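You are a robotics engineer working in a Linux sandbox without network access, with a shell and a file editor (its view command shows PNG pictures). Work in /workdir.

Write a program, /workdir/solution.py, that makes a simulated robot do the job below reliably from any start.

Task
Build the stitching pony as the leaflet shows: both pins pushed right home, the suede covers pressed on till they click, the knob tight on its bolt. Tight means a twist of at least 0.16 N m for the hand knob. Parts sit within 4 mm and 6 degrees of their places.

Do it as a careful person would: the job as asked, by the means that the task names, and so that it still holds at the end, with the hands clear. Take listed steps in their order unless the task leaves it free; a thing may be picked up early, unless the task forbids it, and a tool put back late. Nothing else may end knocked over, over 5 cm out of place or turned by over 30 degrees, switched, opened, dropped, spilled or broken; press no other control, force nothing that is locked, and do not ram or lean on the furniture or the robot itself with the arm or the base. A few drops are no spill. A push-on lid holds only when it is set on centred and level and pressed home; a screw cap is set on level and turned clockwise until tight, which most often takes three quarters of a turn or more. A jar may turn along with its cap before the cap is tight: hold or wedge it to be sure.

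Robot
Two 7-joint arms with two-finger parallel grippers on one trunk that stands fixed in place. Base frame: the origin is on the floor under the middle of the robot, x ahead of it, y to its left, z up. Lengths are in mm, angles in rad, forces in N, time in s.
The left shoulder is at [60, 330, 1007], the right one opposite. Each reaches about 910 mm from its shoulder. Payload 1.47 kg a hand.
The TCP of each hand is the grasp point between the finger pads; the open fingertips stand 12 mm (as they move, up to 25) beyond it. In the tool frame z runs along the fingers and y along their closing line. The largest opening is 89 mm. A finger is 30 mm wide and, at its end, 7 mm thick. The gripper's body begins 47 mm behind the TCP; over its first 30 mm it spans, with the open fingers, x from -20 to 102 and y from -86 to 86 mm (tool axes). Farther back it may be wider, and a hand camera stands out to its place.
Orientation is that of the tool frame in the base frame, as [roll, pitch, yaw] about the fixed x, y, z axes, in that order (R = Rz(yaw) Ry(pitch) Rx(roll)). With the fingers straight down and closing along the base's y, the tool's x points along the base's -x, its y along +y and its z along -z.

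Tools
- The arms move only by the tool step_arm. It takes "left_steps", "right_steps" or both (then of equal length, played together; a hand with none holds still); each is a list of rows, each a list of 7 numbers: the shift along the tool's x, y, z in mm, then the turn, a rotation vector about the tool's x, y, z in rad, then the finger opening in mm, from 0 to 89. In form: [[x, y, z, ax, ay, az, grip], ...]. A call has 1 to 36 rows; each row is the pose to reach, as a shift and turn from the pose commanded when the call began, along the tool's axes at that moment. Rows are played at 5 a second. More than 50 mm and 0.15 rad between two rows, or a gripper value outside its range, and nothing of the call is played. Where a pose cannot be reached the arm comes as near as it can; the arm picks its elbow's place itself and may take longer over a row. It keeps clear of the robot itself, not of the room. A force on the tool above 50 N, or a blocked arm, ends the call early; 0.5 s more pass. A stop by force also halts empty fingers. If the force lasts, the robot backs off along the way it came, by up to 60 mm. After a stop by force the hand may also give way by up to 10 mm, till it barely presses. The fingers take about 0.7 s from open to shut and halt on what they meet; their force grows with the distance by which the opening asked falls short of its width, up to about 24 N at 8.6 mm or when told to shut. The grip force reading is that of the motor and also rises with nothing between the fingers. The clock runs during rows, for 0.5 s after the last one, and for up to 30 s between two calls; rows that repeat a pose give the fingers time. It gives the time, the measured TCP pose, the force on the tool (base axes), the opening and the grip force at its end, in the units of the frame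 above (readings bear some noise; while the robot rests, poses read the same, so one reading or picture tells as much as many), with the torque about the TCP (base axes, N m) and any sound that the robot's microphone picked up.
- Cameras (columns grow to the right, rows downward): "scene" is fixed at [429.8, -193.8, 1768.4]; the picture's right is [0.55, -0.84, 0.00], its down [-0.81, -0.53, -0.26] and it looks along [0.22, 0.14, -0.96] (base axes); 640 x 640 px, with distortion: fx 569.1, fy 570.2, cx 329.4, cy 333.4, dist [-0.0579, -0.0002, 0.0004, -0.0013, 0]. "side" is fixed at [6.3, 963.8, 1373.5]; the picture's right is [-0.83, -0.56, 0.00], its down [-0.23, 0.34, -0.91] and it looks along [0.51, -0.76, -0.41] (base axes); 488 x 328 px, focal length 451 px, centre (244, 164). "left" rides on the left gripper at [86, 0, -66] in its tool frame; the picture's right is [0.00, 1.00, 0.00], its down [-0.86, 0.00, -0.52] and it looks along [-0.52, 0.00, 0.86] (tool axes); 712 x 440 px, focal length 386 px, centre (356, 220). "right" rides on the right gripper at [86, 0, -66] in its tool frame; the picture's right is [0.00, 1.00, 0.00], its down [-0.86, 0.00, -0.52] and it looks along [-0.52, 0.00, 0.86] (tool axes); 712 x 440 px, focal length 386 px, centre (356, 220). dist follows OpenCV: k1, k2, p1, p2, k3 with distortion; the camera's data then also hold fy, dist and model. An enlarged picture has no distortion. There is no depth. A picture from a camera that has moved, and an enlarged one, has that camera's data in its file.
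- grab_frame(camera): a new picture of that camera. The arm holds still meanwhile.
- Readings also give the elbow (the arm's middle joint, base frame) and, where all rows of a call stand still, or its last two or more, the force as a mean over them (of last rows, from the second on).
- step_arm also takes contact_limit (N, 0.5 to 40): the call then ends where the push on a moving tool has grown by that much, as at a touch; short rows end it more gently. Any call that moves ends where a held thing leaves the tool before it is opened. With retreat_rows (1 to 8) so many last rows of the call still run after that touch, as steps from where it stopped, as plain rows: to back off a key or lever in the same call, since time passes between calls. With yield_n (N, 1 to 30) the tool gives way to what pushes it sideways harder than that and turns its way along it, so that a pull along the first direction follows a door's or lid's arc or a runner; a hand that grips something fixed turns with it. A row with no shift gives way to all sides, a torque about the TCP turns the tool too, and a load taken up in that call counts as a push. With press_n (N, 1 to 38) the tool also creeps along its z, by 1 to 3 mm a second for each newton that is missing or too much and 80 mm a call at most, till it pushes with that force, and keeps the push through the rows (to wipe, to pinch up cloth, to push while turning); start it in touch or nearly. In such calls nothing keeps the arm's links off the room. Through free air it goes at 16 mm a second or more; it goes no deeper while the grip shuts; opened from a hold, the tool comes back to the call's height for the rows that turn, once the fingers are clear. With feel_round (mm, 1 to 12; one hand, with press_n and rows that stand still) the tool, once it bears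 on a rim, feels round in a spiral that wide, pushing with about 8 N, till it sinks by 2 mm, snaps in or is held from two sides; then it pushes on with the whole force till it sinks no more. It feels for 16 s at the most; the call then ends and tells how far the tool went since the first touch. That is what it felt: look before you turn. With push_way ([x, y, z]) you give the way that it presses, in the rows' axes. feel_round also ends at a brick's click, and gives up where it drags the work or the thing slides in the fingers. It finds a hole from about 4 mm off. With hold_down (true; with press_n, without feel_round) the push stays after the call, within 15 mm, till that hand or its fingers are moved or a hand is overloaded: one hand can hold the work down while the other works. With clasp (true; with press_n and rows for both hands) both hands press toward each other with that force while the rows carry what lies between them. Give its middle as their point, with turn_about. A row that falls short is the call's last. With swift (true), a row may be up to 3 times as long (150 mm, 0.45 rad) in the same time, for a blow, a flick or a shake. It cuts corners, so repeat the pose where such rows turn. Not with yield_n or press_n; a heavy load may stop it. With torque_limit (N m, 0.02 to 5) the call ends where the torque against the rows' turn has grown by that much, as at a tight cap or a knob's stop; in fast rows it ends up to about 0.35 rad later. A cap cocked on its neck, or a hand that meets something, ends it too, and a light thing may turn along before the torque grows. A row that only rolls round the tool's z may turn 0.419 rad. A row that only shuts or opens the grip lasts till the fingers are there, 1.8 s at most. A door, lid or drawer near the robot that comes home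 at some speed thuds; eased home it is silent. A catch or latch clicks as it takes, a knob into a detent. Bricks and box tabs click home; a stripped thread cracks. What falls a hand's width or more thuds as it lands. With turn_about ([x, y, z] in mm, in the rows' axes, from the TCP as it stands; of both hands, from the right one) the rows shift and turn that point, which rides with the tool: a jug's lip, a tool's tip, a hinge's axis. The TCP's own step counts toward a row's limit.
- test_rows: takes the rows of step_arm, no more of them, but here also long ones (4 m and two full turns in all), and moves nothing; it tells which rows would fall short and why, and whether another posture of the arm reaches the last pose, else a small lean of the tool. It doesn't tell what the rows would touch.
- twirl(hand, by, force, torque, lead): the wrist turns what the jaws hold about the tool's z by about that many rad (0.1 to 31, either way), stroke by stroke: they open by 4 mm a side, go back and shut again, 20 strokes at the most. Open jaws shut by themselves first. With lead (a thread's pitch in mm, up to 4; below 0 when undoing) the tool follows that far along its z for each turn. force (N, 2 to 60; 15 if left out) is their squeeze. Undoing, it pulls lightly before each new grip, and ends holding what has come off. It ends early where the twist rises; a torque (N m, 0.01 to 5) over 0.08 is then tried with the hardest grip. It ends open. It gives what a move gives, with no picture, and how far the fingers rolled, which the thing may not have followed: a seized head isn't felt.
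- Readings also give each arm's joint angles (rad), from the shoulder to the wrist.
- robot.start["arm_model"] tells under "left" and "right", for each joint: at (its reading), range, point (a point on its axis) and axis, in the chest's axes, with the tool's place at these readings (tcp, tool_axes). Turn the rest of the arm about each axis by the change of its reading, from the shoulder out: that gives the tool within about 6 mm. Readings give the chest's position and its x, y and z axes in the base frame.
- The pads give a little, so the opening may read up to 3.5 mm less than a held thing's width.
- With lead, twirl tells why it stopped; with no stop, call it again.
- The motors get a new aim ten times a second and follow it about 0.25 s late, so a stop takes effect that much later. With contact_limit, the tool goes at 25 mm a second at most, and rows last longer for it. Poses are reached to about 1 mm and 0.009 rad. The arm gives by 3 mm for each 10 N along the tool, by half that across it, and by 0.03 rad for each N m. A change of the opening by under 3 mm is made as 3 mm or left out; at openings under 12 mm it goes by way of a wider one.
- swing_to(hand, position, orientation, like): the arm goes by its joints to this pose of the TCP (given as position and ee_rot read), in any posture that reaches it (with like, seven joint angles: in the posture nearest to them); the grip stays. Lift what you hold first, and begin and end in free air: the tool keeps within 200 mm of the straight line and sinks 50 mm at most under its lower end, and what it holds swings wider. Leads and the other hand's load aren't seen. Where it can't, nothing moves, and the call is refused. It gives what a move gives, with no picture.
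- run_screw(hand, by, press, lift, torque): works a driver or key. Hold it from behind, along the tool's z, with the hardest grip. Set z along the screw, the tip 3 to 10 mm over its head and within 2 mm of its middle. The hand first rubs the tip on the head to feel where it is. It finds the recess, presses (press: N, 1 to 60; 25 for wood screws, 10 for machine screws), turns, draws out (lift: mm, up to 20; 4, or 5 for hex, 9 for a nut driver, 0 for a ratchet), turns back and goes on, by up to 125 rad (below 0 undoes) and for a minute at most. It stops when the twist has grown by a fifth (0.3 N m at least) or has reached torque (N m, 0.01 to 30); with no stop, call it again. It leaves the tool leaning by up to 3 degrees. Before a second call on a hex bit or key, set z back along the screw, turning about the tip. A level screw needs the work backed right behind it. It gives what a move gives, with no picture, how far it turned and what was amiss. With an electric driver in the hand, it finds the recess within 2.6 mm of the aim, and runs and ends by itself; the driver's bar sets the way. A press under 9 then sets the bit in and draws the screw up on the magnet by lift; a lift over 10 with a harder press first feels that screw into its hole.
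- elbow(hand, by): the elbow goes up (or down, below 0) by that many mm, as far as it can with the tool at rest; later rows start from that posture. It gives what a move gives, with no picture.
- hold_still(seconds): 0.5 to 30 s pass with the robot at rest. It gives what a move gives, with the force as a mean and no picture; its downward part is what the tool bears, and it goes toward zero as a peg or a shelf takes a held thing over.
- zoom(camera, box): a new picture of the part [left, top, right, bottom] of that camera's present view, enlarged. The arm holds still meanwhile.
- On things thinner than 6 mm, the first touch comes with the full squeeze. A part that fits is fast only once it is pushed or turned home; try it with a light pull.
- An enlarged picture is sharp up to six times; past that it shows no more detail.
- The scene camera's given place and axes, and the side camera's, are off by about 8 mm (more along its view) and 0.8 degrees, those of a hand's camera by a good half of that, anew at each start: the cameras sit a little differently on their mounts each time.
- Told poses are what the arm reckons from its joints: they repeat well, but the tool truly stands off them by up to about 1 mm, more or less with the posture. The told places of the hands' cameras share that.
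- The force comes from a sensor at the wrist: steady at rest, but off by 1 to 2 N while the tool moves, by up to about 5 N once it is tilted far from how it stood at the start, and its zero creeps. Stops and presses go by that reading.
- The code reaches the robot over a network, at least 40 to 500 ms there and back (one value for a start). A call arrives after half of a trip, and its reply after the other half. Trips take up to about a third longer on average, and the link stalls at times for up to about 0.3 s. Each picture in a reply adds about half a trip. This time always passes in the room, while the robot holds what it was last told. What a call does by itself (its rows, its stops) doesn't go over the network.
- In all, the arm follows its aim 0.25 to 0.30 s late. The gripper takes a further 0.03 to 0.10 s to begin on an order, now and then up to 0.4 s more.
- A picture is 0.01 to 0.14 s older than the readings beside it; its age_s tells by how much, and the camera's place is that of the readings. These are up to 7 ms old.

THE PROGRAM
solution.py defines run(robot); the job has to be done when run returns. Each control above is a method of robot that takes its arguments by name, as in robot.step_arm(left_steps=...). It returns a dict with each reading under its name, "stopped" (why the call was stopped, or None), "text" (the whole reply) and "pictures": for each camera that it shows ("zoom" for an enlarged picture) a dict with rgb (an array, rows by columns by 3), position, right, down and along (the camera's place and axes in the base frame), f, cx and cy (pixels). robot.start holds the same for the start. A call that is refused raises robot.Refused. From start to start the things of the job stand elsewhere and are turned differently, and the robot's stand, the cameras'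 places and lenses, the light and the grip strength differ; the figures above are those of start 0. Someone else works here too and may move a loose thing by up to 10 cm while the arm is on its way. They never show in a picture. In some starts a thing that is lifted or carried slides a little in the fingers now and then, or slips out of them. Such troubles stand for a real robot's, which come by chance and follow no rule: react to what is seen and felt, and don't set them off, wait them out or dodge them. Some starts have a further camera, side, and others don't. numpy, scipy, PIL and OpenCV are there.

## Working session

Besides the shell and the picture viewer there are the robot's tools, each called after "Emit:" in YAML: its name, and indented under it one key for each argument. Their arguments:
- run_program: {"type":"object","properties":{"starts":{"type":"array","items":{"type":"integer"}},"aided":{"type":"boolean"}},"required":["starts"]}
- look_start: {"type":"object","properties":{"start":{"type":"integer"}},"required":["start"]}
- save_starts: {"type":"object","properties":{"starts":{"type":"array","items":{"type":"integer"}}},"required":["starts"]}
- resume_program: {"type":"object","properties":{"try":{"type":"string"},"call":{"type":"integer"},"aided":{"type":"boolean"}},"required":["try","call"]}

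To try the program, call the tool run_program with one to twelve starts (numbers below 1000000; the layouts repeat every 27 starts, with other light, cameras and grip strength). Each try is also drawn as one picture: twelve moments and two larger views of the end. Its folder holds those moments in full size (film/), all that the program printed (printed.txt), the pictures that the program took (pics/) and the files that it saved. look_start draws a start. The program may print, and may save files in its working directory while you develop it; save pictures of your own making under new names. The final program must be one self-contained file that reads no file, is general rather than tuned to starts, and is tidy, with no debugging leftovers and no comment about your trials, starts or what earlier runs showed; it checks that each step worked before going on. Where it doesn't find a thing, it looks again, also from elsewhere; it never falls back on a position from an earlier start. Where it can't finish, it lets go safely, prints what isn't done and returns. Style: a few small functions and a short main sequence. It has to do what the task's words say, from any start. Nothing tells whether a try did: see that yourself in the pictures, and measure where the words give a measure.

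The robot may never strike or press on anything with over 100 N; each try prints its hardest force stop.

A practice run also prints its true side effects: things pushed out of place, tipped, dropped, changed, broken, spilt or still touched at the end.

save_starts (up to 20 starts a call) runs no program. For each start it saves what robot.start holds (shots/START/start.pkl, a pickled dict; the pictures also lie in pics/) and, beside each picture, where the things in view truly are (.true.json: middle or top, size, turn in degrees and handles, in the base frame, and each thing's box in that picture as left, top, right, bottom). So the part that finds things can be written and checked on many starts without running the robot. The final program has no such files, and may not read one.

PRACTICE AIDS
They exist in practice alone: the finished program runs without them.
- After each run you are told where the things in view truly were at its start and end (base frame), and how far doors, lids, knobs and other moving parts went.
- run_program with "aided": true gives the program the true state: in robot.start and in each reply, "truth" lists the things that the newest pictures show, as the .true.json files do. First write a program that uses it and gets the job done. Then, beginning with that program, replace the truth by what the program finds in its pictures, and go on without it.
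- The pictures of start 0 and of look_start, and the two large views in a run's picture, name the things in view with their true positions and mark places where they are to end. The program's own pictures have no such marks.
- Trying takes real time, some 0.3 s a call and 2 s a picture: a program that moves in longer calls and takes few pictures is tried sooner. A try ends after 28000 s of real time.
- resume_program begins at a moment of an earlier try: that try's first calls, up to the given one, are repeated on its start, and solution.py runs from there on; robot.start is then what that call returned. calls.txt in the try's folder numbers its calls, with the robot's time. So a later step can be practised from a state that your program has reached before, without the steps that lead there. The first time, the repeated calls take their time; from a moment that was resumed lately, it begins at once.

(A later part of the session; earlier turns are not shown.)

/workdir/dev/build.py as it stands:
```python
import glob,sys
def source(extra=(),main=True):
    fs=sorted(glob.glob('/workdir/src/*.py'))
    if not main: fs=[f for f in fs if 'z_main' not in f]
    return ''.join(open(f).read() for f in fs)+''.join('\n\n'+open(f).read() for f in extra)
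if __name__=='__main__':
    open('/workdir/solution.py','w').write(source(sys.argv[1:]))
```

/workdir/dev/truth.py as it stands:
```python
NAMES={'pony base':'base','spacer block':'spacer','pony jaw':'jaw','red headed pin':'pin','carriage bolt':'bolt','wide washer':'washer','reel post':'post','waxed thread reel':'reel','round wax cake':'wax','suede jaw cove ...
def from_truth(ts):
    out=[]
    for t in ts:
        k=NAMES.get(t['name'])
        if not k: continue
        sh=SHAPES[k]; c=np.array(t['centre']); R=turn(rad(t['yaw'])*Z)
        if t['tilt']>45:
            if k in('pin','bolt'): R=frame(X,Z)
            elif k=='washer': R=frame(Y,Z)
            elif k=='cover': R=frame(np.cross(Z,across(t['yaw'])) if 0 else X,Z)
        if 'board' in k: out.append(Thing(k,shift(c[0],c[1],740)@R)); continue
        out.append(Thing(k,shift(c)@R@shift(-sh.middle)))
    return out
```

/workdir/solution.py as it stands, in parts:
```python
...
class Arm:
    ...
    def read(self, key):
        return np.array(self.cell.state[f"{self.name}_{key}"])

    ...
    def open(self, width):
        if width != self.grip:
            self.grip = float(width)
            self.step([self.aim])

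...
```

```bash
cd /workdir && cat src/g_grasps.py src/h_look.py
```

```text
# ---------------------------------------------------------------- choosing grasps

def spins(count, middle=None):
    turns = [turn(2 * np.pi * k / count * Z) for k in range(count)]
    return np.array(turns + ([] if middle is None else [T @ turn(np.pi * X, middle * Z) for T in turns]))


def across(degrees):
    return turn(rad(degrees) * Z)[:3, 0]


SYMMETRIES = {"base": spins(1), "spacer": spins(2), "jaw": spins(1), "pin": spins(18), "cover": spins(2), "bolt": spins(4),
              "washer": spins(18, 0), "knob": spins(6), "post": spins(12, 35), "wax": spins(18), "reel": spins(12, 23)}

# Where a part can be pinched: the point, the closing line, the width and a price.
PINCHES = {
    "base": [((x, 0, 46), Y, 75.5, abs(x) / 15) for x in (-30, 0, 30)] + [((0, s * 31.5, 48), Y, 12, 3) for s in SIDES]
            + [((s * 37.6, 0, 50), X, 12, 4) for s in SIDES],
    "spacer": [((0, 0, z), axis, width, 0) for z in (30, 46) for axis, width in ((Y, 50), (X, 30))] + [((0, 0, 28), Z, 56, 0)],
    "jaw": [((x, 0, z), Y, 50, abs(z - 105) / 50) for x, z in ((0, 65), (0, 90), (0, 115), (3, 140), (12, 160))]
           + [((0, y, 110), X, 16, 0.3) for y in (-15, 15)],
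    "pin": [((0, 0, -11), Y, 18, 0), ((0, 0, 20), Y, 8, 1), ((0, 0, 38), Y, 8, 2)],
    "cover": [((0, 0, 15), Y, 54.5, 0), ((0, 0, 15), X, 14.5, 0.3), ((0, 0, 12), Z, 24.4, 0.3)],
    "bolt": [((0, 0, -5.5), across(a), 22, 0) for a in range(0, 90, 15)] + [((0, 0, 35), across(a), 8, 1) for a in (0, 30, 60)],
    "washer": [((0, 0, 0), Y, 27.4, 0), ((11, 0, 0), Z, 5.6, 1)],
    "knob": [((0, 0, 19), axis, 35.8, 0) for axis in (X, Y)],
    "post": [((0, 0, z), Y, 10, 0) for z in (40, 58)],
    "wax": [((0, 0, 19), Y, 35.8, 0), ((0, 0, 21.5), Y, 35.8, 0.5)],
    "reel": [((0, 0, z), Y, 37, 0) for z in (23, 35)],
}
DEPTHS = {1.5: 4, 3.8: 1.2, 9: 0.3, 16: 0}
PLAY = 13
HOVER = 60


def opening(width):
    return int(min(width + PLAY, 89))


@functools.cache
def grasps(kind):
    """The tool poses in the part's frame at which the hand can come in and shut on it, with their widths and prices."""
    shape, found = SHAPES[kind], []
    for (point, axis, width, price), angle, roll, depth, aside in itertools.product(
            PINCHES[kind], rad(np.arange(0, 360, 15)), spins(2), DEPTHS, (-12, -7, 0, 7, 12)):
        T = frame(axis, X if axis[2] else Z, point) @ turn(angle * Z) @ frame(X, -Y) @ roll @ shift(aside, 0, depth - fingertip(width))
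        coming = carry([T, T @ shift(0, 0, -25), T @ shift(0, 0, -HOVER)], hand_points(opening(width), 8)).reshape(-1, 3)
        if shape.distance(coming).min() > 2.5 and shape.distance(apply(T, hand_points(round(width) + 2, 8))).min() > 0.3:
            found.append((T, width, price + DEPTHS[depth] + abs(aside) / 15))
    return tuple(np.array(column) for column in zip(*found))


class Station:
    """One arm's grasps on a part at one pose, which the part reaches or leaves by way of the given shift."""

    def __init__(self, arm, thing, T, way, choice=None):
        self.arm, self.way, self.stroke, self.obstacles = arm, way, 0, arm.cell.known(thing) + arm.other.claim
        local, self.widths, self.merits = choice or grasps(thing.kind)
        self.tools = (T @ SYMMETRIES[thing.kind])[:, None] @ local
        heights = (self.tools[..., 2, :3] @ palm(50).spread(40).T).min(-1) + self.tools[..., 2, 3] - TABLE
        self.prices = np.where(heights > 0, arm.chain.strain(self.tools), np.inf)
        self.sifted, self.checked = np.zeros((2, *self.prices.shape), bool)
        self.tightness = np.zeros(self.prices.shape)

    def squeeze(self, index, tools, points):
        """Raise the price of these grasps by how closely the hand's points pass the obstacles."""
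        room = gap(carry(tools, points), self.obstacles, 10).reshape(np.size(index), -1).min(1)
        tightness = np.maximum(3 / np.maximum(room, 0.4), self.tightness.flat[index])
        self.prices.flat[index] += np.where(room < 0.4, np.inf, tightness - self.tightness.flat[index])
        self.tightness.flat[index] = tightness

    def totals(self, other):
        return self.prices.min(0) + other.prices.min(0) + self.merits

    def sift(self, other):
        """Take a quick look at the room for the hand, for the grasps that might serve both stations."""
        fresh = (self.totals(other) < np.inf) & ~self.sifted
        for step, width in itertools.product((60, 20, 0), np.unique(self.widths)):
            some = np.flatnonzero(fresh & (self.prices < np.inf) & (self.widths == width))
            points = hand_points(opening(width), step) if step else fingertips(opening(width))
            for chunk in np.array_split(some, len(some) // 500 + 1) if len(some) else ():
                self.squeeze(chunk, self.tools.reshape(-1, 4, 4)[chunk], points)
        self.sifted |= fresh

    def path(self, tool):
        """The tool's poses on coming in empty, on turning to and fro if it has a stroke, and on leaving with the part."""
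        turns = [tool @ turn(share * self.stroke * Z) for share in (0.5, 1, 0.5, 0) if self.stroke]
        return [tool @ shift(0, 0, -HOVER), tool, *turns, shift(self.way) @ tool]

    def best(self, grasp):
        """The price and tool pose of the cheapest way to use the grasp, after a closer look at it."""
        index = self.prices[:, grasp].argmin(), grasp
        if not self.checked[index] and self.prices[index] < np.inf:
            self.checked[index], width = True, self.widths[grasp]
            hover, tool, *_, away = path = self.path(self.tools[index])
            flat = [np.ravel_multi_index(index, self.prices.shape)]
            self.squeeze(flat, [blend(tool, hover, k) for k in (0, 0.15, 0.4, 1)], hand_points(opening(width), 4))
            self.squeeze(flat, [blend(tool, away, k) for k in (0, 0.2, 0.5, 1)], hand_points(round(width), 4))
            swept = [T @ turn(angle * Z) for angle in np.arange(0, self.stroke + 0.1, 0.2) for T in (hover, tool)]
            wide = gap(carry([*swept, away], palm(opening(width)).skin), self.obstacles).min()
            tight = self.prices[index] == np.inf or wide < 5
            self.prices[index] += np.inf if tight else 15 / wide + self.arm.posture(path, self.obstacles)[0]
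        return self.prices[index], self.tools[index]


Plan = collections.namedtuple("Plan", "price arm width source start target end")


def cheapest(pairs):
    """The plan with the best grasp that serves both stations of one of the pairs, if there is any."""
    for a, b in pairs:
        a.sift(b)
        b.sift(a)
    best = None
    for count in range(300):
        a, b = min(pairs, key=lambda pair: pair[0].totals(pair[1]).min())
        grasp = a.totals(b).argmin()
        if a.totals(b)[grasp] >= (best.price - 0.6 - count / 30 if best else np.inf):
            break
        price, start = a.best(grasp)
        more, end = b.best(grasp) if price < np.inf else (0, None)
        if price + more + a.merits[grasp] < (best.price if best else np.inf):
            best = Plan(price + more + a.merits[grasp], a.arm, a.widths[grasp], a, start, b, end)
    return best


# ---------------------------------------------------------------- looking at the table

WORKTOP = np.array([(330, 1000), (-750, 750)])
BOARDS = ("board", "jaw board", "parts board")
PARTS = ("jaw", "jaw", "spacer", "cover", "cover", "knob", "wax", "reel", "post", "washer", "pin", "pin", "bolt")


def around(point, radius):
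    return point[:2, None] + (-radius, radius)


def boards(cell):
    """The two boards, the left one first."""
    return sorted(cell.loose(*BOARDS), key=lambda board: -board.middle[1])


def table_front(cell):
    """How near to the robot the table surely reaches, and its middle between the boards."""
    return min(apply(b.T, b.shape.corners)[:, 0].min() for b in boards(cell)), np.mean([b.middle[1] for b in boards(cell)])


def looks(arm, target, distance, directions):
    """The views from as many of the directions as the arm can reach."""
    views = []
    if arm.other.span is None:
        arm.other.park()
    for direction in directions:
        with contextlib.suppress(Trouble):
            views.append(arm.look(target, distance, np.array(direction)))
    return views


def table_views(cell):
    for arm in cell.arms:
        arm.park()
    views = [cell.picture(thing.middle + 40 * X, 260) for thing in (*boards(cell), cell.base)]
    for arm, board, s in zip(cell.arms, boards(cell), SIDES):
        views += looks(arm, board.middle + (30, -30 * s, 20), 380, ((-0.9, 0.3 * s, 1), (0, 0.7 * s, 1), Z, (-0.3, -0.8 * s, 1)))
        views += looks(arm, cell.base.middle, 300, ((0, 0.2 * s, 1), (-0.9, 0, 1)))
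    return views


def nearer_arm(cell, thing):
    return cell.left if thing.middle[1] > table_front(cell)[1] / 2 else cell.right


def high_views(cell, thing):
    arm, spot = nearer_arm(cell, thing), np.r_[thing.middle[:2], TABLE]
    for each in cell.arms:
        each.park()
    return [cell.picture(spot, 260), *looks(arm, spot, 360, ((-0.7, 0, 1), (0, 0.6, 1), (0, -0.6, 1)))]


def close_views(cell, thing):
    """Two views from different sides, one of them onto a face with holes."""
    arm = nearer_arm(cell, thing)
    home = unit((arm.chain.shoulder - thing.middle) * (1, 1, 0))
    faces = [s * thing.T[:3, :3] @ normal for _, normal in thing.shape.marks for s in SIDES]
    face = max([face for face in faces if abs(face[2]) < 0.7] or [home], key=lambda face: face @ home)
    side = np.cross(Z, face)
    distance = np.clip(2.7 * thing.shape.radius, 150, 280)
    directions = np.array([face + Z, 0.6 * np.sign(side @ home + 1e-6) * side - 0.2 * face + Z])
    return looks(arm, thing.middle, distance, directions + cell.random.normal(0, 0.12, (2, 3)))


def rough_layout(cell):
    """Find the big things in the fixed camera's picture. Till the parts are known, the arms keep above them all."""
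    cell.things = [Thing("clutter", np.eye(4), Shape([box(*WORKTOP, (TABLE, TABLE + 200))], step=500))]
    for arm in cell.arms:
        arm.park()
    views, found = [cell.picture(np.array([600, 0, TABLE]), 5000)], []
    set_grey(views)
    for kind in ("board", "board", "base", "leaflet"):
        found.append(find(kind, views, WORKTOP + [[200 * (kind == "leaflet")], [0]], found, cell.random, searches=1)[0])
    cell.things, cell.base = cell.things + found, found[2]
    cell.things.append(Thing("wall", shift(0, table_front(cell)[1] - 660, 0)))
    return views


def calibrate(things, views, reaches):
    """Correct the cameras' places by things that lie level on the table."""
    fit({**dict.fromkeys(things, LEVEL), **{view.lens: MOUNT for view in views}}, views, reaches)


def exact_layout(cell, views):
    """Measure the big things, and tell the boards apart."""
    for each in {view.lens for view in views}:
        set_grey([view for view in views if view.lens is each])
    plain, (leaflet,) = boards(cell), cell.loose("leaflet")
    calibrate((*plain, cell.base), views, (25, 18, 12, 8, 5, 3))
    cell.base, found = find("base", views, WORKTOP, [], cell.random, [cell.base])[0], []
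    for kind in ("parts board", "jaw board"):
        hints = [Thing(kind, b.T @ S) for b in plain for S in spins(4) if all(norm(b.middle - t.middle) > 100 for t in found)]
        found.append(find(kind, views[::2], WORKTOP, found, cell.random, hints)[0])
    calibrate((*found, cell.base), views, (4, 3, 2, 1.2, 1.2))
    leaflet = find("leaflet", views, WORKTOP + [[200], [0]], found, cell.random, [leaflet], 1)[0]
    cell.things = [cell.base, *found, leaflet, *cell.loose("wall")]


def survey(cell):
    exact_layout(cell, views := rough_layout(cell) + table_views(cell))
    corners = np.vstack([apply(thing.T, thing.shape.corners) for thing in (cell.base, *boards(cell))])
    area = np.c_[corners.min(0) - 40, corners.max(0) + (140, 40, 0)][:2]
    for kind in PARTS:
        thing, share = find(kind, views[1:], area, cell.known(), cell.random)
        thing.sure = share > SURE
        cell.things.append(thing)
    for arm, s in zip(cell.arms[::-1], SIDES):
        views += looks(arm, cell.base.middle + 20 * Z, 150, ((-0.8, 0, 1), (0, -0.7 * s, 1), (0, 0.4 * s, 1)))
    calibrate((cell.base, *boards(cell)), views, (3, 2, 1.2, 1.2))
    return True


def locate(cell, thing):
    """Make sure where a thing is: from close by, else from higher up round its last place, else over the whole table."""
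    def search(views, area, searches):
        copy, others = cell.looks_of(thing)
        return find(thing.kind, views, area, others, cell.random, [copy], searches)

    for scope in range(not thing.sure, 4):
        if scope:
            thing.sure = False
            found, share = search(high_views(cell, thing), around(thing.middle, 220), 3) if scope == 1 else search(table_views(cell), WORKTOP, 3)
            if share < 0.5:
                continue
            cell.move(thing, found.T)
            thing.sure = True
        found, share = search(close_views(cell, thing), around(thing.middle, 60), 1)
        if share > SURE:
            return cell.move(thing, found.T)
    thing.sure = False
    raise Trouble(f"the {thing.kind} is nowhere to be seen")
```

```bash
cd /workdir && python3 dev/build.py dev/debug.py && python3 -c "import ast;ast.parse(open('solution.py').read())" && tail -2 solution.py
```

```text
    import resource; _print('cpu',round(time.process_time()),'MB',resource.getrusage(0).ru_maxrss//1024)
RESUME=None
```

Emit:
run_program:
  starts: [0,1,4,6,7,9,14,17]
  aided: true

```text
start 0: the program ran to its end; ended at 1994 s after 1322 calls; force stops 0; side effects: sp bolt is still touched; sp knob is still touched; picture: runs/036_start0/film.png
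truly, at the start (base frame, mm): pony base middle [711.0, 20.0, 769.0], turned -2.0 degrees; spacer block middle [859.0, -212.0, 768.0], turned 39.0 degrees; pony jaw middle [718.0, 304.0, 842.0], turned -90.0 degrees; red headed pin middle [638.0, 343.0, 765.0], turned -179.0 degrees; pony jaw middle [752.0, 269.0, 844.0], turned -87.0 degrees; red headed pin middle [590.0, -333.0, 765.0], turned 178.0 degrees; carriage bolt middle [570.0, 301.0, 765.0], turned 20.0 degrees; wide washer middle [670.0, -215.0, 763.0], turned -180.0 degrees; reel post middle [670.0, -370.0, 784.0], turned 90.0 degrees; waxed thread reel middle [717.0, -372.0, 772.0], turned -35.0 degrees; round wax cake middle [758.0, -241.0, 762.0], turned -118.0 degrees; suede jaw cover middle [807.0, 193.0, 755.0], turned 3.0 degrees; suede jaw cover middle [699.0, 167.0, 754.0], turned -87.0 degrees; hand knob middle [671.0, -258.0, 762.0], turned 71.0 degrees; pony parts board middle [685.0, -290.0, 754.0], turned -90.0 degrees; jaw board middle [666.0, 296.0, 758.0], turned -87.0 degrees
truly, at the end (base frame, mm): pony base middle [609.0, -2.0, 769.0], turned -91.0 degrees; spacer block middle [609.0, -3.0, 786.0], turned 89.0 degrees; pony jaw middle [609.0, -21.0, 861.0], turned 89.0 degrees; red headed pin middle [621.0, 17.0, 783.0], turned 179.0 degrees; pony jaw middle [609.0, 11.0, 861.0], turned -91.0 degrees; red headed pin middle [597.0, -20.0, 782.0], turned 1.0 degrees; carriage bolt middle [608.0, 2.0, 865.0], turned 72.0 degrees; wide washer middle [607.0, -39.0, 865.0], turned 179.0 degrees; reel post middle [671.0, -370.0, 784.0], turned 90.0 degrees; waxed thread reel middle [718.0, -372.0, 772.0], turned -35.0 degrees; round wax cake middle [759.0, -241.0, 762.0], turned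 -118.0 degrees; suede jaw cover middle [609.0, 0.0, 948.0], turned 89.0 degrees; suede jaw cover middle [609.0, -15.0, 949.0], turned 89.0 degrees; hand knob middle [607.0, -86.0, 864.0], turned -4.0 degrees; pony parts board middle [686.0, -290.0, 754.0], turned -90.0 degrees; jaw board middle [665.0, 296.0, 758.0], turned -87.0 degrees
Starting this step afresh: the cover doesn't go in
Starting this step afresh: the cover doesn't go in
Starting this step afresh: the thread doesn't take the knob
Starting this step afresh: the thread doesn't take the knob
Starting this step afresh: the thread doesn't take the knob
Starting this step afresh: the bolt isn't where it was
Starting this step afresh: the bolt isn't where it was
Starting this step afresh: the bolt isn't where it was
Starting this step afresh: the bolt isn't where it was
Starting this step afresh: the thread doesn't take the knob
DEV STOP
cpu 276 MB 229

start 1: the program ran to its end; ended at 1166 s after 782 calls; force stops 0; side effects: none; picture: runs/036_start1/film.png
truly, at the start (base frame, mm): pony base middle [709.0, -14.0, 769.0], turned -7.0 degrees; spacer block middle [738.0, -171.0, 777.0], turned -75.0 degrees; pony jaw middle [720.0, 353.0, 844.0], turned -90.0 degrees; red headed pin middle [610.0, 338.0, 765.0], turned 178.0 degrees; pony jaw middle [636.0, 151.0, 757.0], turned 90.0 degrees; red headed pin middle [540.0, -333.0, 765.0], turned 178.0 degrees; carriage bolt middle [540.0, 299.0, 765.0], turned 52.0 degrees; wide washer middle [620.0, -215.0, 763.0], turned -180.0 degrees; reel post middle [620.0, -370.0, 784.0], turned 90.0 degrees; waxed thread reel middle [720.0, -370.0, 772.0], turned 90.0 degrees; round wax cake middle [689.0, -299.0, 762.0], turned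 -64.0 degrees; suede jaw cover middle [720.0, 205.0, 761.0], turned -90.0 degrees; suede jaw cover middle [557.0, 178.0, 756.0], turned -127.0 degrees; hand knob middle [606.0, -306.0, 762.0], turned 176.0 degrees; jaw board middle [635.0, 290.0, 758.0], turned -90.0 degrees; pony parts board middle [635.0, -290.0, 754.0], turned -90.0 degrees
truly, at the end (base frame, mm): pony base middle [722.0, -2.0, 769.0], turned -89.0 degrees; spacer block middle [722.0, -3.0, 786.0], turned -89.0 degrees; pony jaw middle [722.0, 14.0, 861.0], turned -89.0 degrees; red headed pin middle [733.0, 15.0, 782.0], turned -179.0 degrees; pony jaw middle [722.0, -19.0, 861.0], turned 91.0 degrees; red headed pin middle [711.0, -20.0, 782.0], turned 1.0 degrees; carriage bolt middle [539.0, 299.0, 765.0], turned -143.0 degrees; wide washer middle [620.0, -215.0, 763.0], turned -180.0 degrees; reel post middle [620.0, -370.0, 784.0], turned 90.0 degrees; waxed thread reel middle [720.0, -370.0, 772.0], turned 90.0 degrees; round wax cake middle [689.0, -299.0, 762.0], turned -64.0 degrees; suede jaw cover middle [722.0, 6.0, 949.0], turned -89.0 degrees; suede jaw cover middle [722.0, -11.0, 949.0], turned 91.0 degrees; hand knob middle [606.0, -306.0, 762.0], turned 176.0 degrees; jaw board middle [634.0, 290.0, 758.0], turned -90.0 degrees; stitching pony leaflet middle [1005.0, -121.0, 873.0], turned -77.0 degrees
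Starting this step afresh: the jaw doesn't go in
Starting this step afresh: the cover isn't home
Starting this step afresh: the cover isn't home
Starting this step afresh: the cover isn't home
Starting this step afresh: the cover isn't home
Starting this step afresh: the cover isn't home
Starting this step afresh: the cover isn't home
Starting this step afresh: the cover isn't home
Starting this step afresh: the cover isn't home
Starting this step afresh: the cover isn't home
DEV STOP
cpu 145 MB 224

start 4: the program ran to its end; ended at 1781 s after 1112 calls; force stops 0; side effects: sp knob is still touched; picture: runs/036_start4/film.png
truly, at the start (base frame, mm): pony base middle [565.0, 60.0, 769.0], turned 153.0 degrees; spacer block middle [693.0, -164.0, 768.0], turned -171.0 degrees; pony jaw middle [644.0, 381.0, 844.0], turned 93.0 degrees; red headed pin middle [515.0, 370.0, 765.0], turned -178.0 degrees; pony jaw middle [649.0, 312.0, 778.0], turned -141.0 degrees; red headed pin middle [418.0, -294.0, 765.0], turned -173.0 degrees; carriage bolt middle [447.0, 327.0, 765.0], turned -4.0 degrees; wide washer middle [479.0, -166.0, 763.0], turned -171.0 degrees; reel post middle [503.0, -319.0, 784.0], turned 99.0 degrees; waxed thread reel middle [601.0, -304.0, 772.0], turned 99.0 degrees; round wax cake middle [556.0, -191.0, 762.0], turned -67.0 degrees; suede jaw cover middle [697.0, 228.0, 753.0], turned 3.0 degrees; suede jaw cover middle [508.0, 261.0, 756.0], turned -137.0 degrees; hand knob middle [519.0, -260.0, 762.0], turned -107.0 degrees; jaw board middle [542.0, 324.0, 758.0], turned -87.0 degrees; pony parts board middle [505.0, -238.0, 754.0], turned -81.0 degrees
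truly, at the end (base frame, mm): pony base middle [573.0, 69.0, 769.0], turned -91.0 degrees; spacer block middle [573.0, 69.0, 786.0], turned -91.0 degrees; pony jaw middle [573.0, 53.0, 861.0], turned 89.0 degrees; red headed pin middle [586.0, 87.0, 782.0], turned 179.0 degrees; pony jaw middle [574.0, 85.0, 861.0], turned -91.0 degrees; red headed pin middle [561.0, 51.0, 782.0], turned 1.0 degrees; carriage bolt middle [574.0, 76.0, 863.0], turned 178.0 degrees; wide washer middle [572.0, 35.0, 863.0], turned 179.0 degrees; reel post middle [503.0, -319.0, 784.0], turned 99.0 degrees; waxed thread reel middle [602.0, -304.0, 772.0], turned 99.0 degrees; round wax cake middle [556.0, -191.0, 762.0], turned -67.0 degrees; suede jaw cover middle [574.0, 77.0, 949.0], turned 89.0 degrees; suede jaw cover middle [573.0, 62.0, 949.0], turned -91.0 degrees; hand knob middle [572.0, -14.0, 868.0], turned 177.0 degrees; pony parts board middle [506.0, -238.0, 754.0], turned -81.0 degrees; stitching pony leaflet middle [858.0, 69.0, 873.0], turned -86.0 degrees
Starting this step afresh: the cover isn't where it was
Starting this step afresh: the thread doesn't take the knob
Starting this step afresh: the thread doesn't take the knob
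Starting this step afresh: the bolt isn't where it was
Starting this step afresh: the thread doesn't take the knob
Starting this step afresh: the thread doesn't take the knob
Starting this step afresh: the bolt isn't where it was
Starting this step afresh: the bolt isn't where it was
Starting this step afresh: the thread doesn't take the knob
Starting this step afresh: the bolt isn't where it was
DEV STOP
cpu 245 MB 230

start 6: the program ran to its end; ended at 1315 s after 819 calls; force stops 0; side effects: none; picture: runs/036_start6/film.png
truly, at the start (base frame, mm): pony base middle [678.0, -162.0, 769.0], turned -52.0 degrees; spacer block middle [798.0, -337.0, 768.0], turned 46.0 degrees; pony jaw middle [557.0, 240.0, 762.0], turned -90.0 degrees; red headed pin middle [598.0, 272.0, 752.0], turned 175.0 degrees; pony jaw middle [720.0, 113.0, 844.0], turned -90.0 degrees; red headed pin middle [540.0, -483.0, 765.0], turned 178.0 degrees; carriage bolt middle [540.0, 149.0, 765.0], turned 117.0 degrees; wide washer middle [620.0, -365.0, 763.0], turned -180.0 degrees; reel post middle [620.0, -520.0, 784.0], turned 90.0 degrees; waxed thread reel middle [720.0, -520.0, 772.0], turned 90.0 degrees; round wax cake middle [710.0, -401.0, 762.0], turned -142.0 degrees; suede jaw cover middle [716.0, 1.0, 747.0], turned 83.0 degrees; suede jaw cover middle [569.0, 28.0, 756.0], turned -30.0 degrees; hand knob middle [587.0, -448.0, 762.0], turned 58.0 degrees; jaw board middle [635.0, 140.0, 758.0], turned -90.0 degrees
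truly, at the end (base frame, mm): pony base middle [564.0, -154.0, 769.0], turned -91.0 degrees; spacer block middle [564.0, -154.0, 786.0], turned 88.0 degrees; pony jaw middle [564.0, -170.0, 861.0], turned 88.0 degrees; red headed pin middle [576.0, -137.0, 782.0], turned 178.0 degrees; pony jaw middle [564.0, -138.0, 861.0], turned -92.0 degrees; red headed pin middle [552.0, -171.0, 782.0], turned -1.0 degrees; carriage bolt middle [564.0, -158.0, 864.0], turned -92.0 degrees; wide washer middle [562.0, -188.0, 863.0], turned 178.0 degrees; reel post middle [567.0, -54.0, 781.0], turned -23.0 degrees; waxed thread reel middle [567.0, -53.0, 781.0], turned -60.0 degrees; round wax cake middle [561.0, -253.0, 759.0], turned -29.0 degrees; suede jaw cover middle [564.0, -145.0, 949.0], turned 88.0 degrees; suede jaw cover middle [564.0, -163.0, 949.0], turned -92.0 degrees; hand knob middle [562.0, -205.0, 863.0], turned 177.0 degrees
Starting this step afresh: the thread doesn't take the knob
The pony is built.
cpu 169 MB 227

start 7: the program ran to its end; ended at 1919 s after 1318 calls; force stops 0; side effects: sp cover1 is still touched; picture: runs/036_start7/film.png
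truly, at the start (base frame, mm): pony base middle [656.0, -114.0, 769.0], turned -166.0 degrees; spacer block middle [695.0, 26.0, 768.0], turned 54.0 degrees; pony jaw middle [435.0, 211.0, 755.0], turned -23.0 degrees; red headed pin middle [561.0, 322.0, 766.0], turned 92.0 degrees; pony jaw middle [607.0, 301.0, 844.0], turned -19.0 degrees; red headed pin middle [493.0, -383.0, 765.0], turned 179.0 degrees; carriage bolt middle [474.0, 167.0, 755.0], turned -155.0 degrees; wide washer middle [571.0, -263.0, 763.0], turned -179.0 degrees; reel post middle [574.0, -418.0, 784.0], turned 91.0 degrees; waxed thread reel middle [674.0, -416.0, 772.0], turned 91.0 degrees; round wax cake middle [672.0, -336.0, 762.0], turned 91.0 degrees; suede jaw cover middle [699.0, 100.0, 753.0], turned -90.0 degrees; suede jaw cover middle [515.0, 156.0, 762.0], turned 175.0 degrees; hand knob middle [599.0, -345.0, 762.0], turned 143.0 degrees; jaw board middle [585.0, 240.0, 758.0], turned -90.0 degrees; pony parts board middle [587.0, -338.0, 754.0], turned -89.0 degrees
truly, at the end (base frame, mm): pony base middle [519.0, -46.0, 769.0], turned -91.0 degrees; spacer block middle [519.0, -46.0, 786.0], turned 89.0 degrees; pony jaw middle [519.0, -62.0, 861.0], turned 89.0 degrees; red headed pin middle [531.0, -29.0, 782.0], turned 180.0 degrees; pony jaw middle [520.0, -30.0, 861.0], turned -91.0 degrees; red headed pin middle [508.0, -63.0, 782.0], turned -1.0 degrees; carriage bolt middle [511.0, -82.0, 983.0], turned 43.0 degrees; wide washer middle [571.0, -263.0, 763.0], turned -179.0 degrees; reel post middle [574.0, -418.0, 784.0], turned 91.0 degrees; waxed thread reel middle [674.0, -416.0, 772.0], turned 91.0 degrees; round wax cake middle [672.0, -336.0, 762.0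], turned 91.0 degrees; suede jaw cover middle [519.0, -55.0, 949.0], turned 89.0 degrees; suede jaw cover middle [518.0, -39.0, 983.0], turned -91.0 degrees; hand knob middle [599.0, -345.0, 762.0], turned 143.0 degrees; jaw board middle [585.0, 240.0, 758.0], turned -90.0 degrees; pony parts board middle [587.0, -338.0, 754.0], turned -89.0 degrees
Starting this step afresh: the cover doesn't go in
Starting this step afresh: the cover doesn't go in
Starting this step afresh: the cover doesn't go in
Starting this step afresh: the right hand got no good hold on the cover
Starting this step afresh: the cover doesn't go in
Starting this step afresh: the cover doesn't go in
Starting this step afresh: the cover doesn't go in
Starting this step afresh: the cover doesn't go in
Starting this step afresh: the cover doesn't go in
Starting this step afresh: the cover doesn't go in
DEV STOP
cpu 222 MB 230

start 9: the program ran to its end; ended at 1579 s after 966 calls; force stops 0; side effects: none; picture: runs/036_start9/film.png
truly, at the start (base frame, mm): pony base middle [633.0, -145.0, 769.0], turned -3.0 degrees; spacer block middle [723.0, -280.0, 777.0], turned 147.0 degrees; pony jaw middle [650.0, 232.0, 844.0], turned -97.0 degrees; red headed pin middle [539.0, 228.0, 765.0], turned 171.0 degrees; pony jaw middle [639.0, 194.0, 843.0], turned 81.0 degrees; red headed pin middle [506.0, -422.0, 765.0], turned 177.0 degrees; carriage bolt middle [464.0, 198.0, 765.0], turned 38.0 degrees; wide washer middle [588.0, -305.0, 763.0], turned 179.0 degrees; reel post middle [585.0, -460.0, 784.0], turned 89.0 degrees; waxed thread reel middle [635.0, -465.0, 772.0], turned -62.0 degrees; round wax cake middle [667.0, -397.0, 762.0], turned -58.0 degrees;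 suede jaw cover middle [751.0, 68.0, 747.0], turned -53.0 degrees; suede jaw cover middle [518.0, 64.0, 756.0], turned -103.0 degrees; hand knob middle [594.0, -354.0, 762.0], turned -130.0 degrees; jaw board middle [558.0, 177.0, 758.0], turned -97.0 degrees; pony parts board middle [602.0, -380.0, 754.0], turned -91.0 degrees
truly, at the end (base frame, mm): pony base middle [522.0, -107.0, 769.0], turned -91.0 degrees; spacer block middle [521.0, -108.0, 786.0], turned 89.0 degrees; pony jaw middle [522.0, -91.0, 861.0], turned -91.0 degrees; red headed pin middle [534.0, -88.0, 782.0], turned 178.0 degrees; pony jaw middle [521.0, -124.0, 861.0], turned 89.0 degrees; red headed pin middle [509.0, -124.0, 782.0], turned 0.0 degrees; carriage bolt middle [521.0, -112.0, 864.0], turned -91.0 degrees; wide washer middle [520.0, -142.0, 863.0], turned 179.0 degrees; reel post middle [523.0, -8.0, 781.0], turned 60.0 degrees; waxed thread reel middle [523.0, -8.0, 781.0], turned -157.0 degrees; round wax cake middle [520.0, -207.0, 759.0], turned 65.0 degrees; suede jaw cover middle [521.0, -99.0, 949.0], turned 89.0 degrees; suede jaw cover middle [521.0, -116.0, 949.0], turned 89.0 degrees; hand knob middle [520.0, -158.0, 863.0], turned -1.0 degrees
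Starting this step afresh: the left arm was stopped: a pose was out of reach
Starting this step afresh: the washer isn't home
Starting this step afresh: the thread doesn't take the knob
The pony is built.
cpu 195 MB 228

start 14: the program ran to its end; ended at 2080 s after 1243 calls; force stops 0; side effects: sp knob is still touched; picture: runs/036_start14/film.png
truly, at the start (base frame, mm): pony base middle [660.0, -129.0, 769.0], turned 166.0 degrees; spacer block middle [794.0, -287.0, 772.0], turned 51.0 degrees; pony jaw middle [661.0, 246.0, 763.0], turned -32.0 degrees; red headed pin middle [662.0, 293.0, 756.0], turned 145.0 degrees; pony jaw middle [723.0, 167.0, 844.0], turned -91.0 degrees; red headed pin middle [537.0, -422.0, 765.0], turned 176.0 degrees; carriage bolt middle [544.0, 207.0, 765.0], turned 37.0 degrees; wide washer middle [621.0, -307.0, 763.0], turned 178.0 degrees; reel post middle [615.0, -462.0, 784.0], turned 88.0 degrees; waxed thread reel middle [715.0, -466.0, 772.0], turned 88.0 degrees; round wax cake middle [718.0, -386.0, 762.0], turned 88.0 degrees; suede jaw cover middle [749.0, 28.0, 747.0], turned 44.0 degrees; suede jaw cover middle [571.0, 70.0, 755.0], turned -91.0 degrees; hand knob middle [618.0, -382.0, 762.0], turned 88.0 degrees; pony parts board middle [633.0, -383.0, 754.0], turned -92.0 degrees; jaw board middle [639.0, 196.0, 758.0], turned -91.0 degrees
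truly, at the end (base frame, mm): pony base middle [568.0, -128.0, 769.0], turned -92.0 degrees; spacer block middle [567.0, -128.0, 786.0], turned 88.0 degrees; pony jaw middle [568.0, -112.0, 861.0], turned -91.0 degrees; red headed pin middle [580.0, -108.0, 782.0], turned 176.0 degrees; pony jaw middle [567.0, -144.0, 861.0], turned 88.0 degrees; red headed pin middle [555.0, -146.0, 782.0], turned -2.0 degrees; carriage bolt middle [567.0, -128.0, 864.0], turned 178.0 degrees; wide washer middle [566.0, -165.0, 862.0], turned -1.0 degrees; reel post middle [618.0, -472.0, 784.0], turned 89.0 degrees; waxed thread reel middle [719.0, -474.0, 772.0], turned 89.0 degrees; round wax cake middle [720.0, -394.0, 762.0], turned 89.0 degrees; suede jaw cover middle [567.0, -137.0, 949.0], turned 88.0 degrees; suede jaw cover middle [568.0, -119.0, 949.0], turned 88.0 degrees; hand knob middle [566.0, -211.0, 866.0], turned -5.0 degrees; pony parts board middle [635.0, -392.0, 754.0], turned -91.0 degrees; jaw board middle [642.0, 196.0, 758.0], turned -91.0 degrees
Starting this step afresh: the bolt doesn't go in
Starting this step afresh: the washer sits askew in the hand
Starting this step afresh: the thread doesn't take the knob
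Starting this step afresh: the thread doesn't take the knob
Starting this step afresh: the bolt isn't where it was
Starting this step afresh: the bolt isn't where it was
Starting this step afresh: the bolt isn't where it was
Starting this step afresh: the thread doesn't take the knob
Starting this step afresh: the bolt isn't where it was
Starting this step afresh: the bolt isn't where it was
DEV STOP
cpu 266 MB 234

start 17: the program ran to its end; ended at 1068 s after 679 calls; force stops 0; side effects: none; picture: runs/036_start17/film.png
truly, at the start (base frame, mm): pony base middle [715.0, -50.0, 769.0], turned -90.0 degrees; spacer block middle [812.0, -106.0, 768.0], turned -56.0 degrees; pony jaw middle [750.0, 296.0, 844.0], turned -94.0 degrees; red headed pin middle [640.0, 290.0, 765.0], turned 174.0 degrees; pony jaw middle [695.0, 243.0, 844.0], turned 125.0 degrees; red headed pin middle [590.0, -383.0, 765.0], turned 178.0 degrees; carriage bolt middle [567.0, 256.0, 765.0], turned 54.0 degrees; wide washer middle [670.0, -265.0, 763.0], turned -180.0 degrees; reel post middle [670.0, -420.0, 784.0], turned 90.0 degrees; waxed thread reel middle [745.0, -428.0, 772.0], turned -49.0 degrees; round wax cake middle [762.0, -361.0, 762.0], turned 178.0 degrees; suede jaw cover middle [852.0, 129.0, 747.0], turned -179.0 degrees; suede jaw cover middle [654.0, 155.0, 761.0], turned -94.0 degrees; hand knob middle [667.0, -365.0, 762.0], turned 173.0 degrees; jaw board middle [661.0, 240.0, 758.0], turned -94.0 degrees
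truly, at the end (base frame, mm): pony base middle [601.0, -49.0, 769.0], turned -90.0 degrees; spacer block middle [601.0, -49.0, 786.0], turned -90.0 degrees; pony jaw middle [601.0, -65.0, 861.0], turned 90.0 degrees; red headed pin middle [613.0, -32.0, 782.0], turned -179.0 degrees; pony jaw middle [601.0, -32.0, 861.0], turned -90.0 degrees; red headed pin middle [590.0, -66.0, 782.0], turned 0.0 degrees; carriage bolt middle [567.0, 256.0, 765.0], turned -123.0 degrees; wide washer middle [670.0, -266.0, 763.0], turned -1.0 degrees; reel post middle [670.0, -421.0, 784.0], turned 90.0 degrees; waxed thread reel middle [745.0, -428.0, 772.0], turned -49.0 degrees; round wax cake middle [762.0, -361.0, 762.0], turned 178.0 degrees; suede jaw cover middle [601.0, -58.0, 949.0], turned 90.0 degrees; suede jaw cover middle [601.0, -40.0, 949.0], turned -90.0 degrees; hand knob middle [667.0, -366.0, 762.0], turned 173.0 degrees; pony parts board middle [685.0, -341.0, 754.0], turned -90.0 degrees; jaw board middle [661.0, 240.0, 758.0], turned -94.0 degrees
Starting this step afresh: the pin sits askew in the hand
Starting this step afresh: the pin sits askew in the hand
Starting this step afresh: the cover isn't home
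Starting this step afresh: the cover isn't home
Starting this step afresh: the cover isn't home
Starting this step afresh: the cover isn't home
Starting this step afresh: the cover isn't home
Starting this step afresh: the cover isn't home
Starting this step afresh: the cover isn't home
Starting this step afresh: the cover isn't home
DEV STOP
cpu 133 MB 225
```

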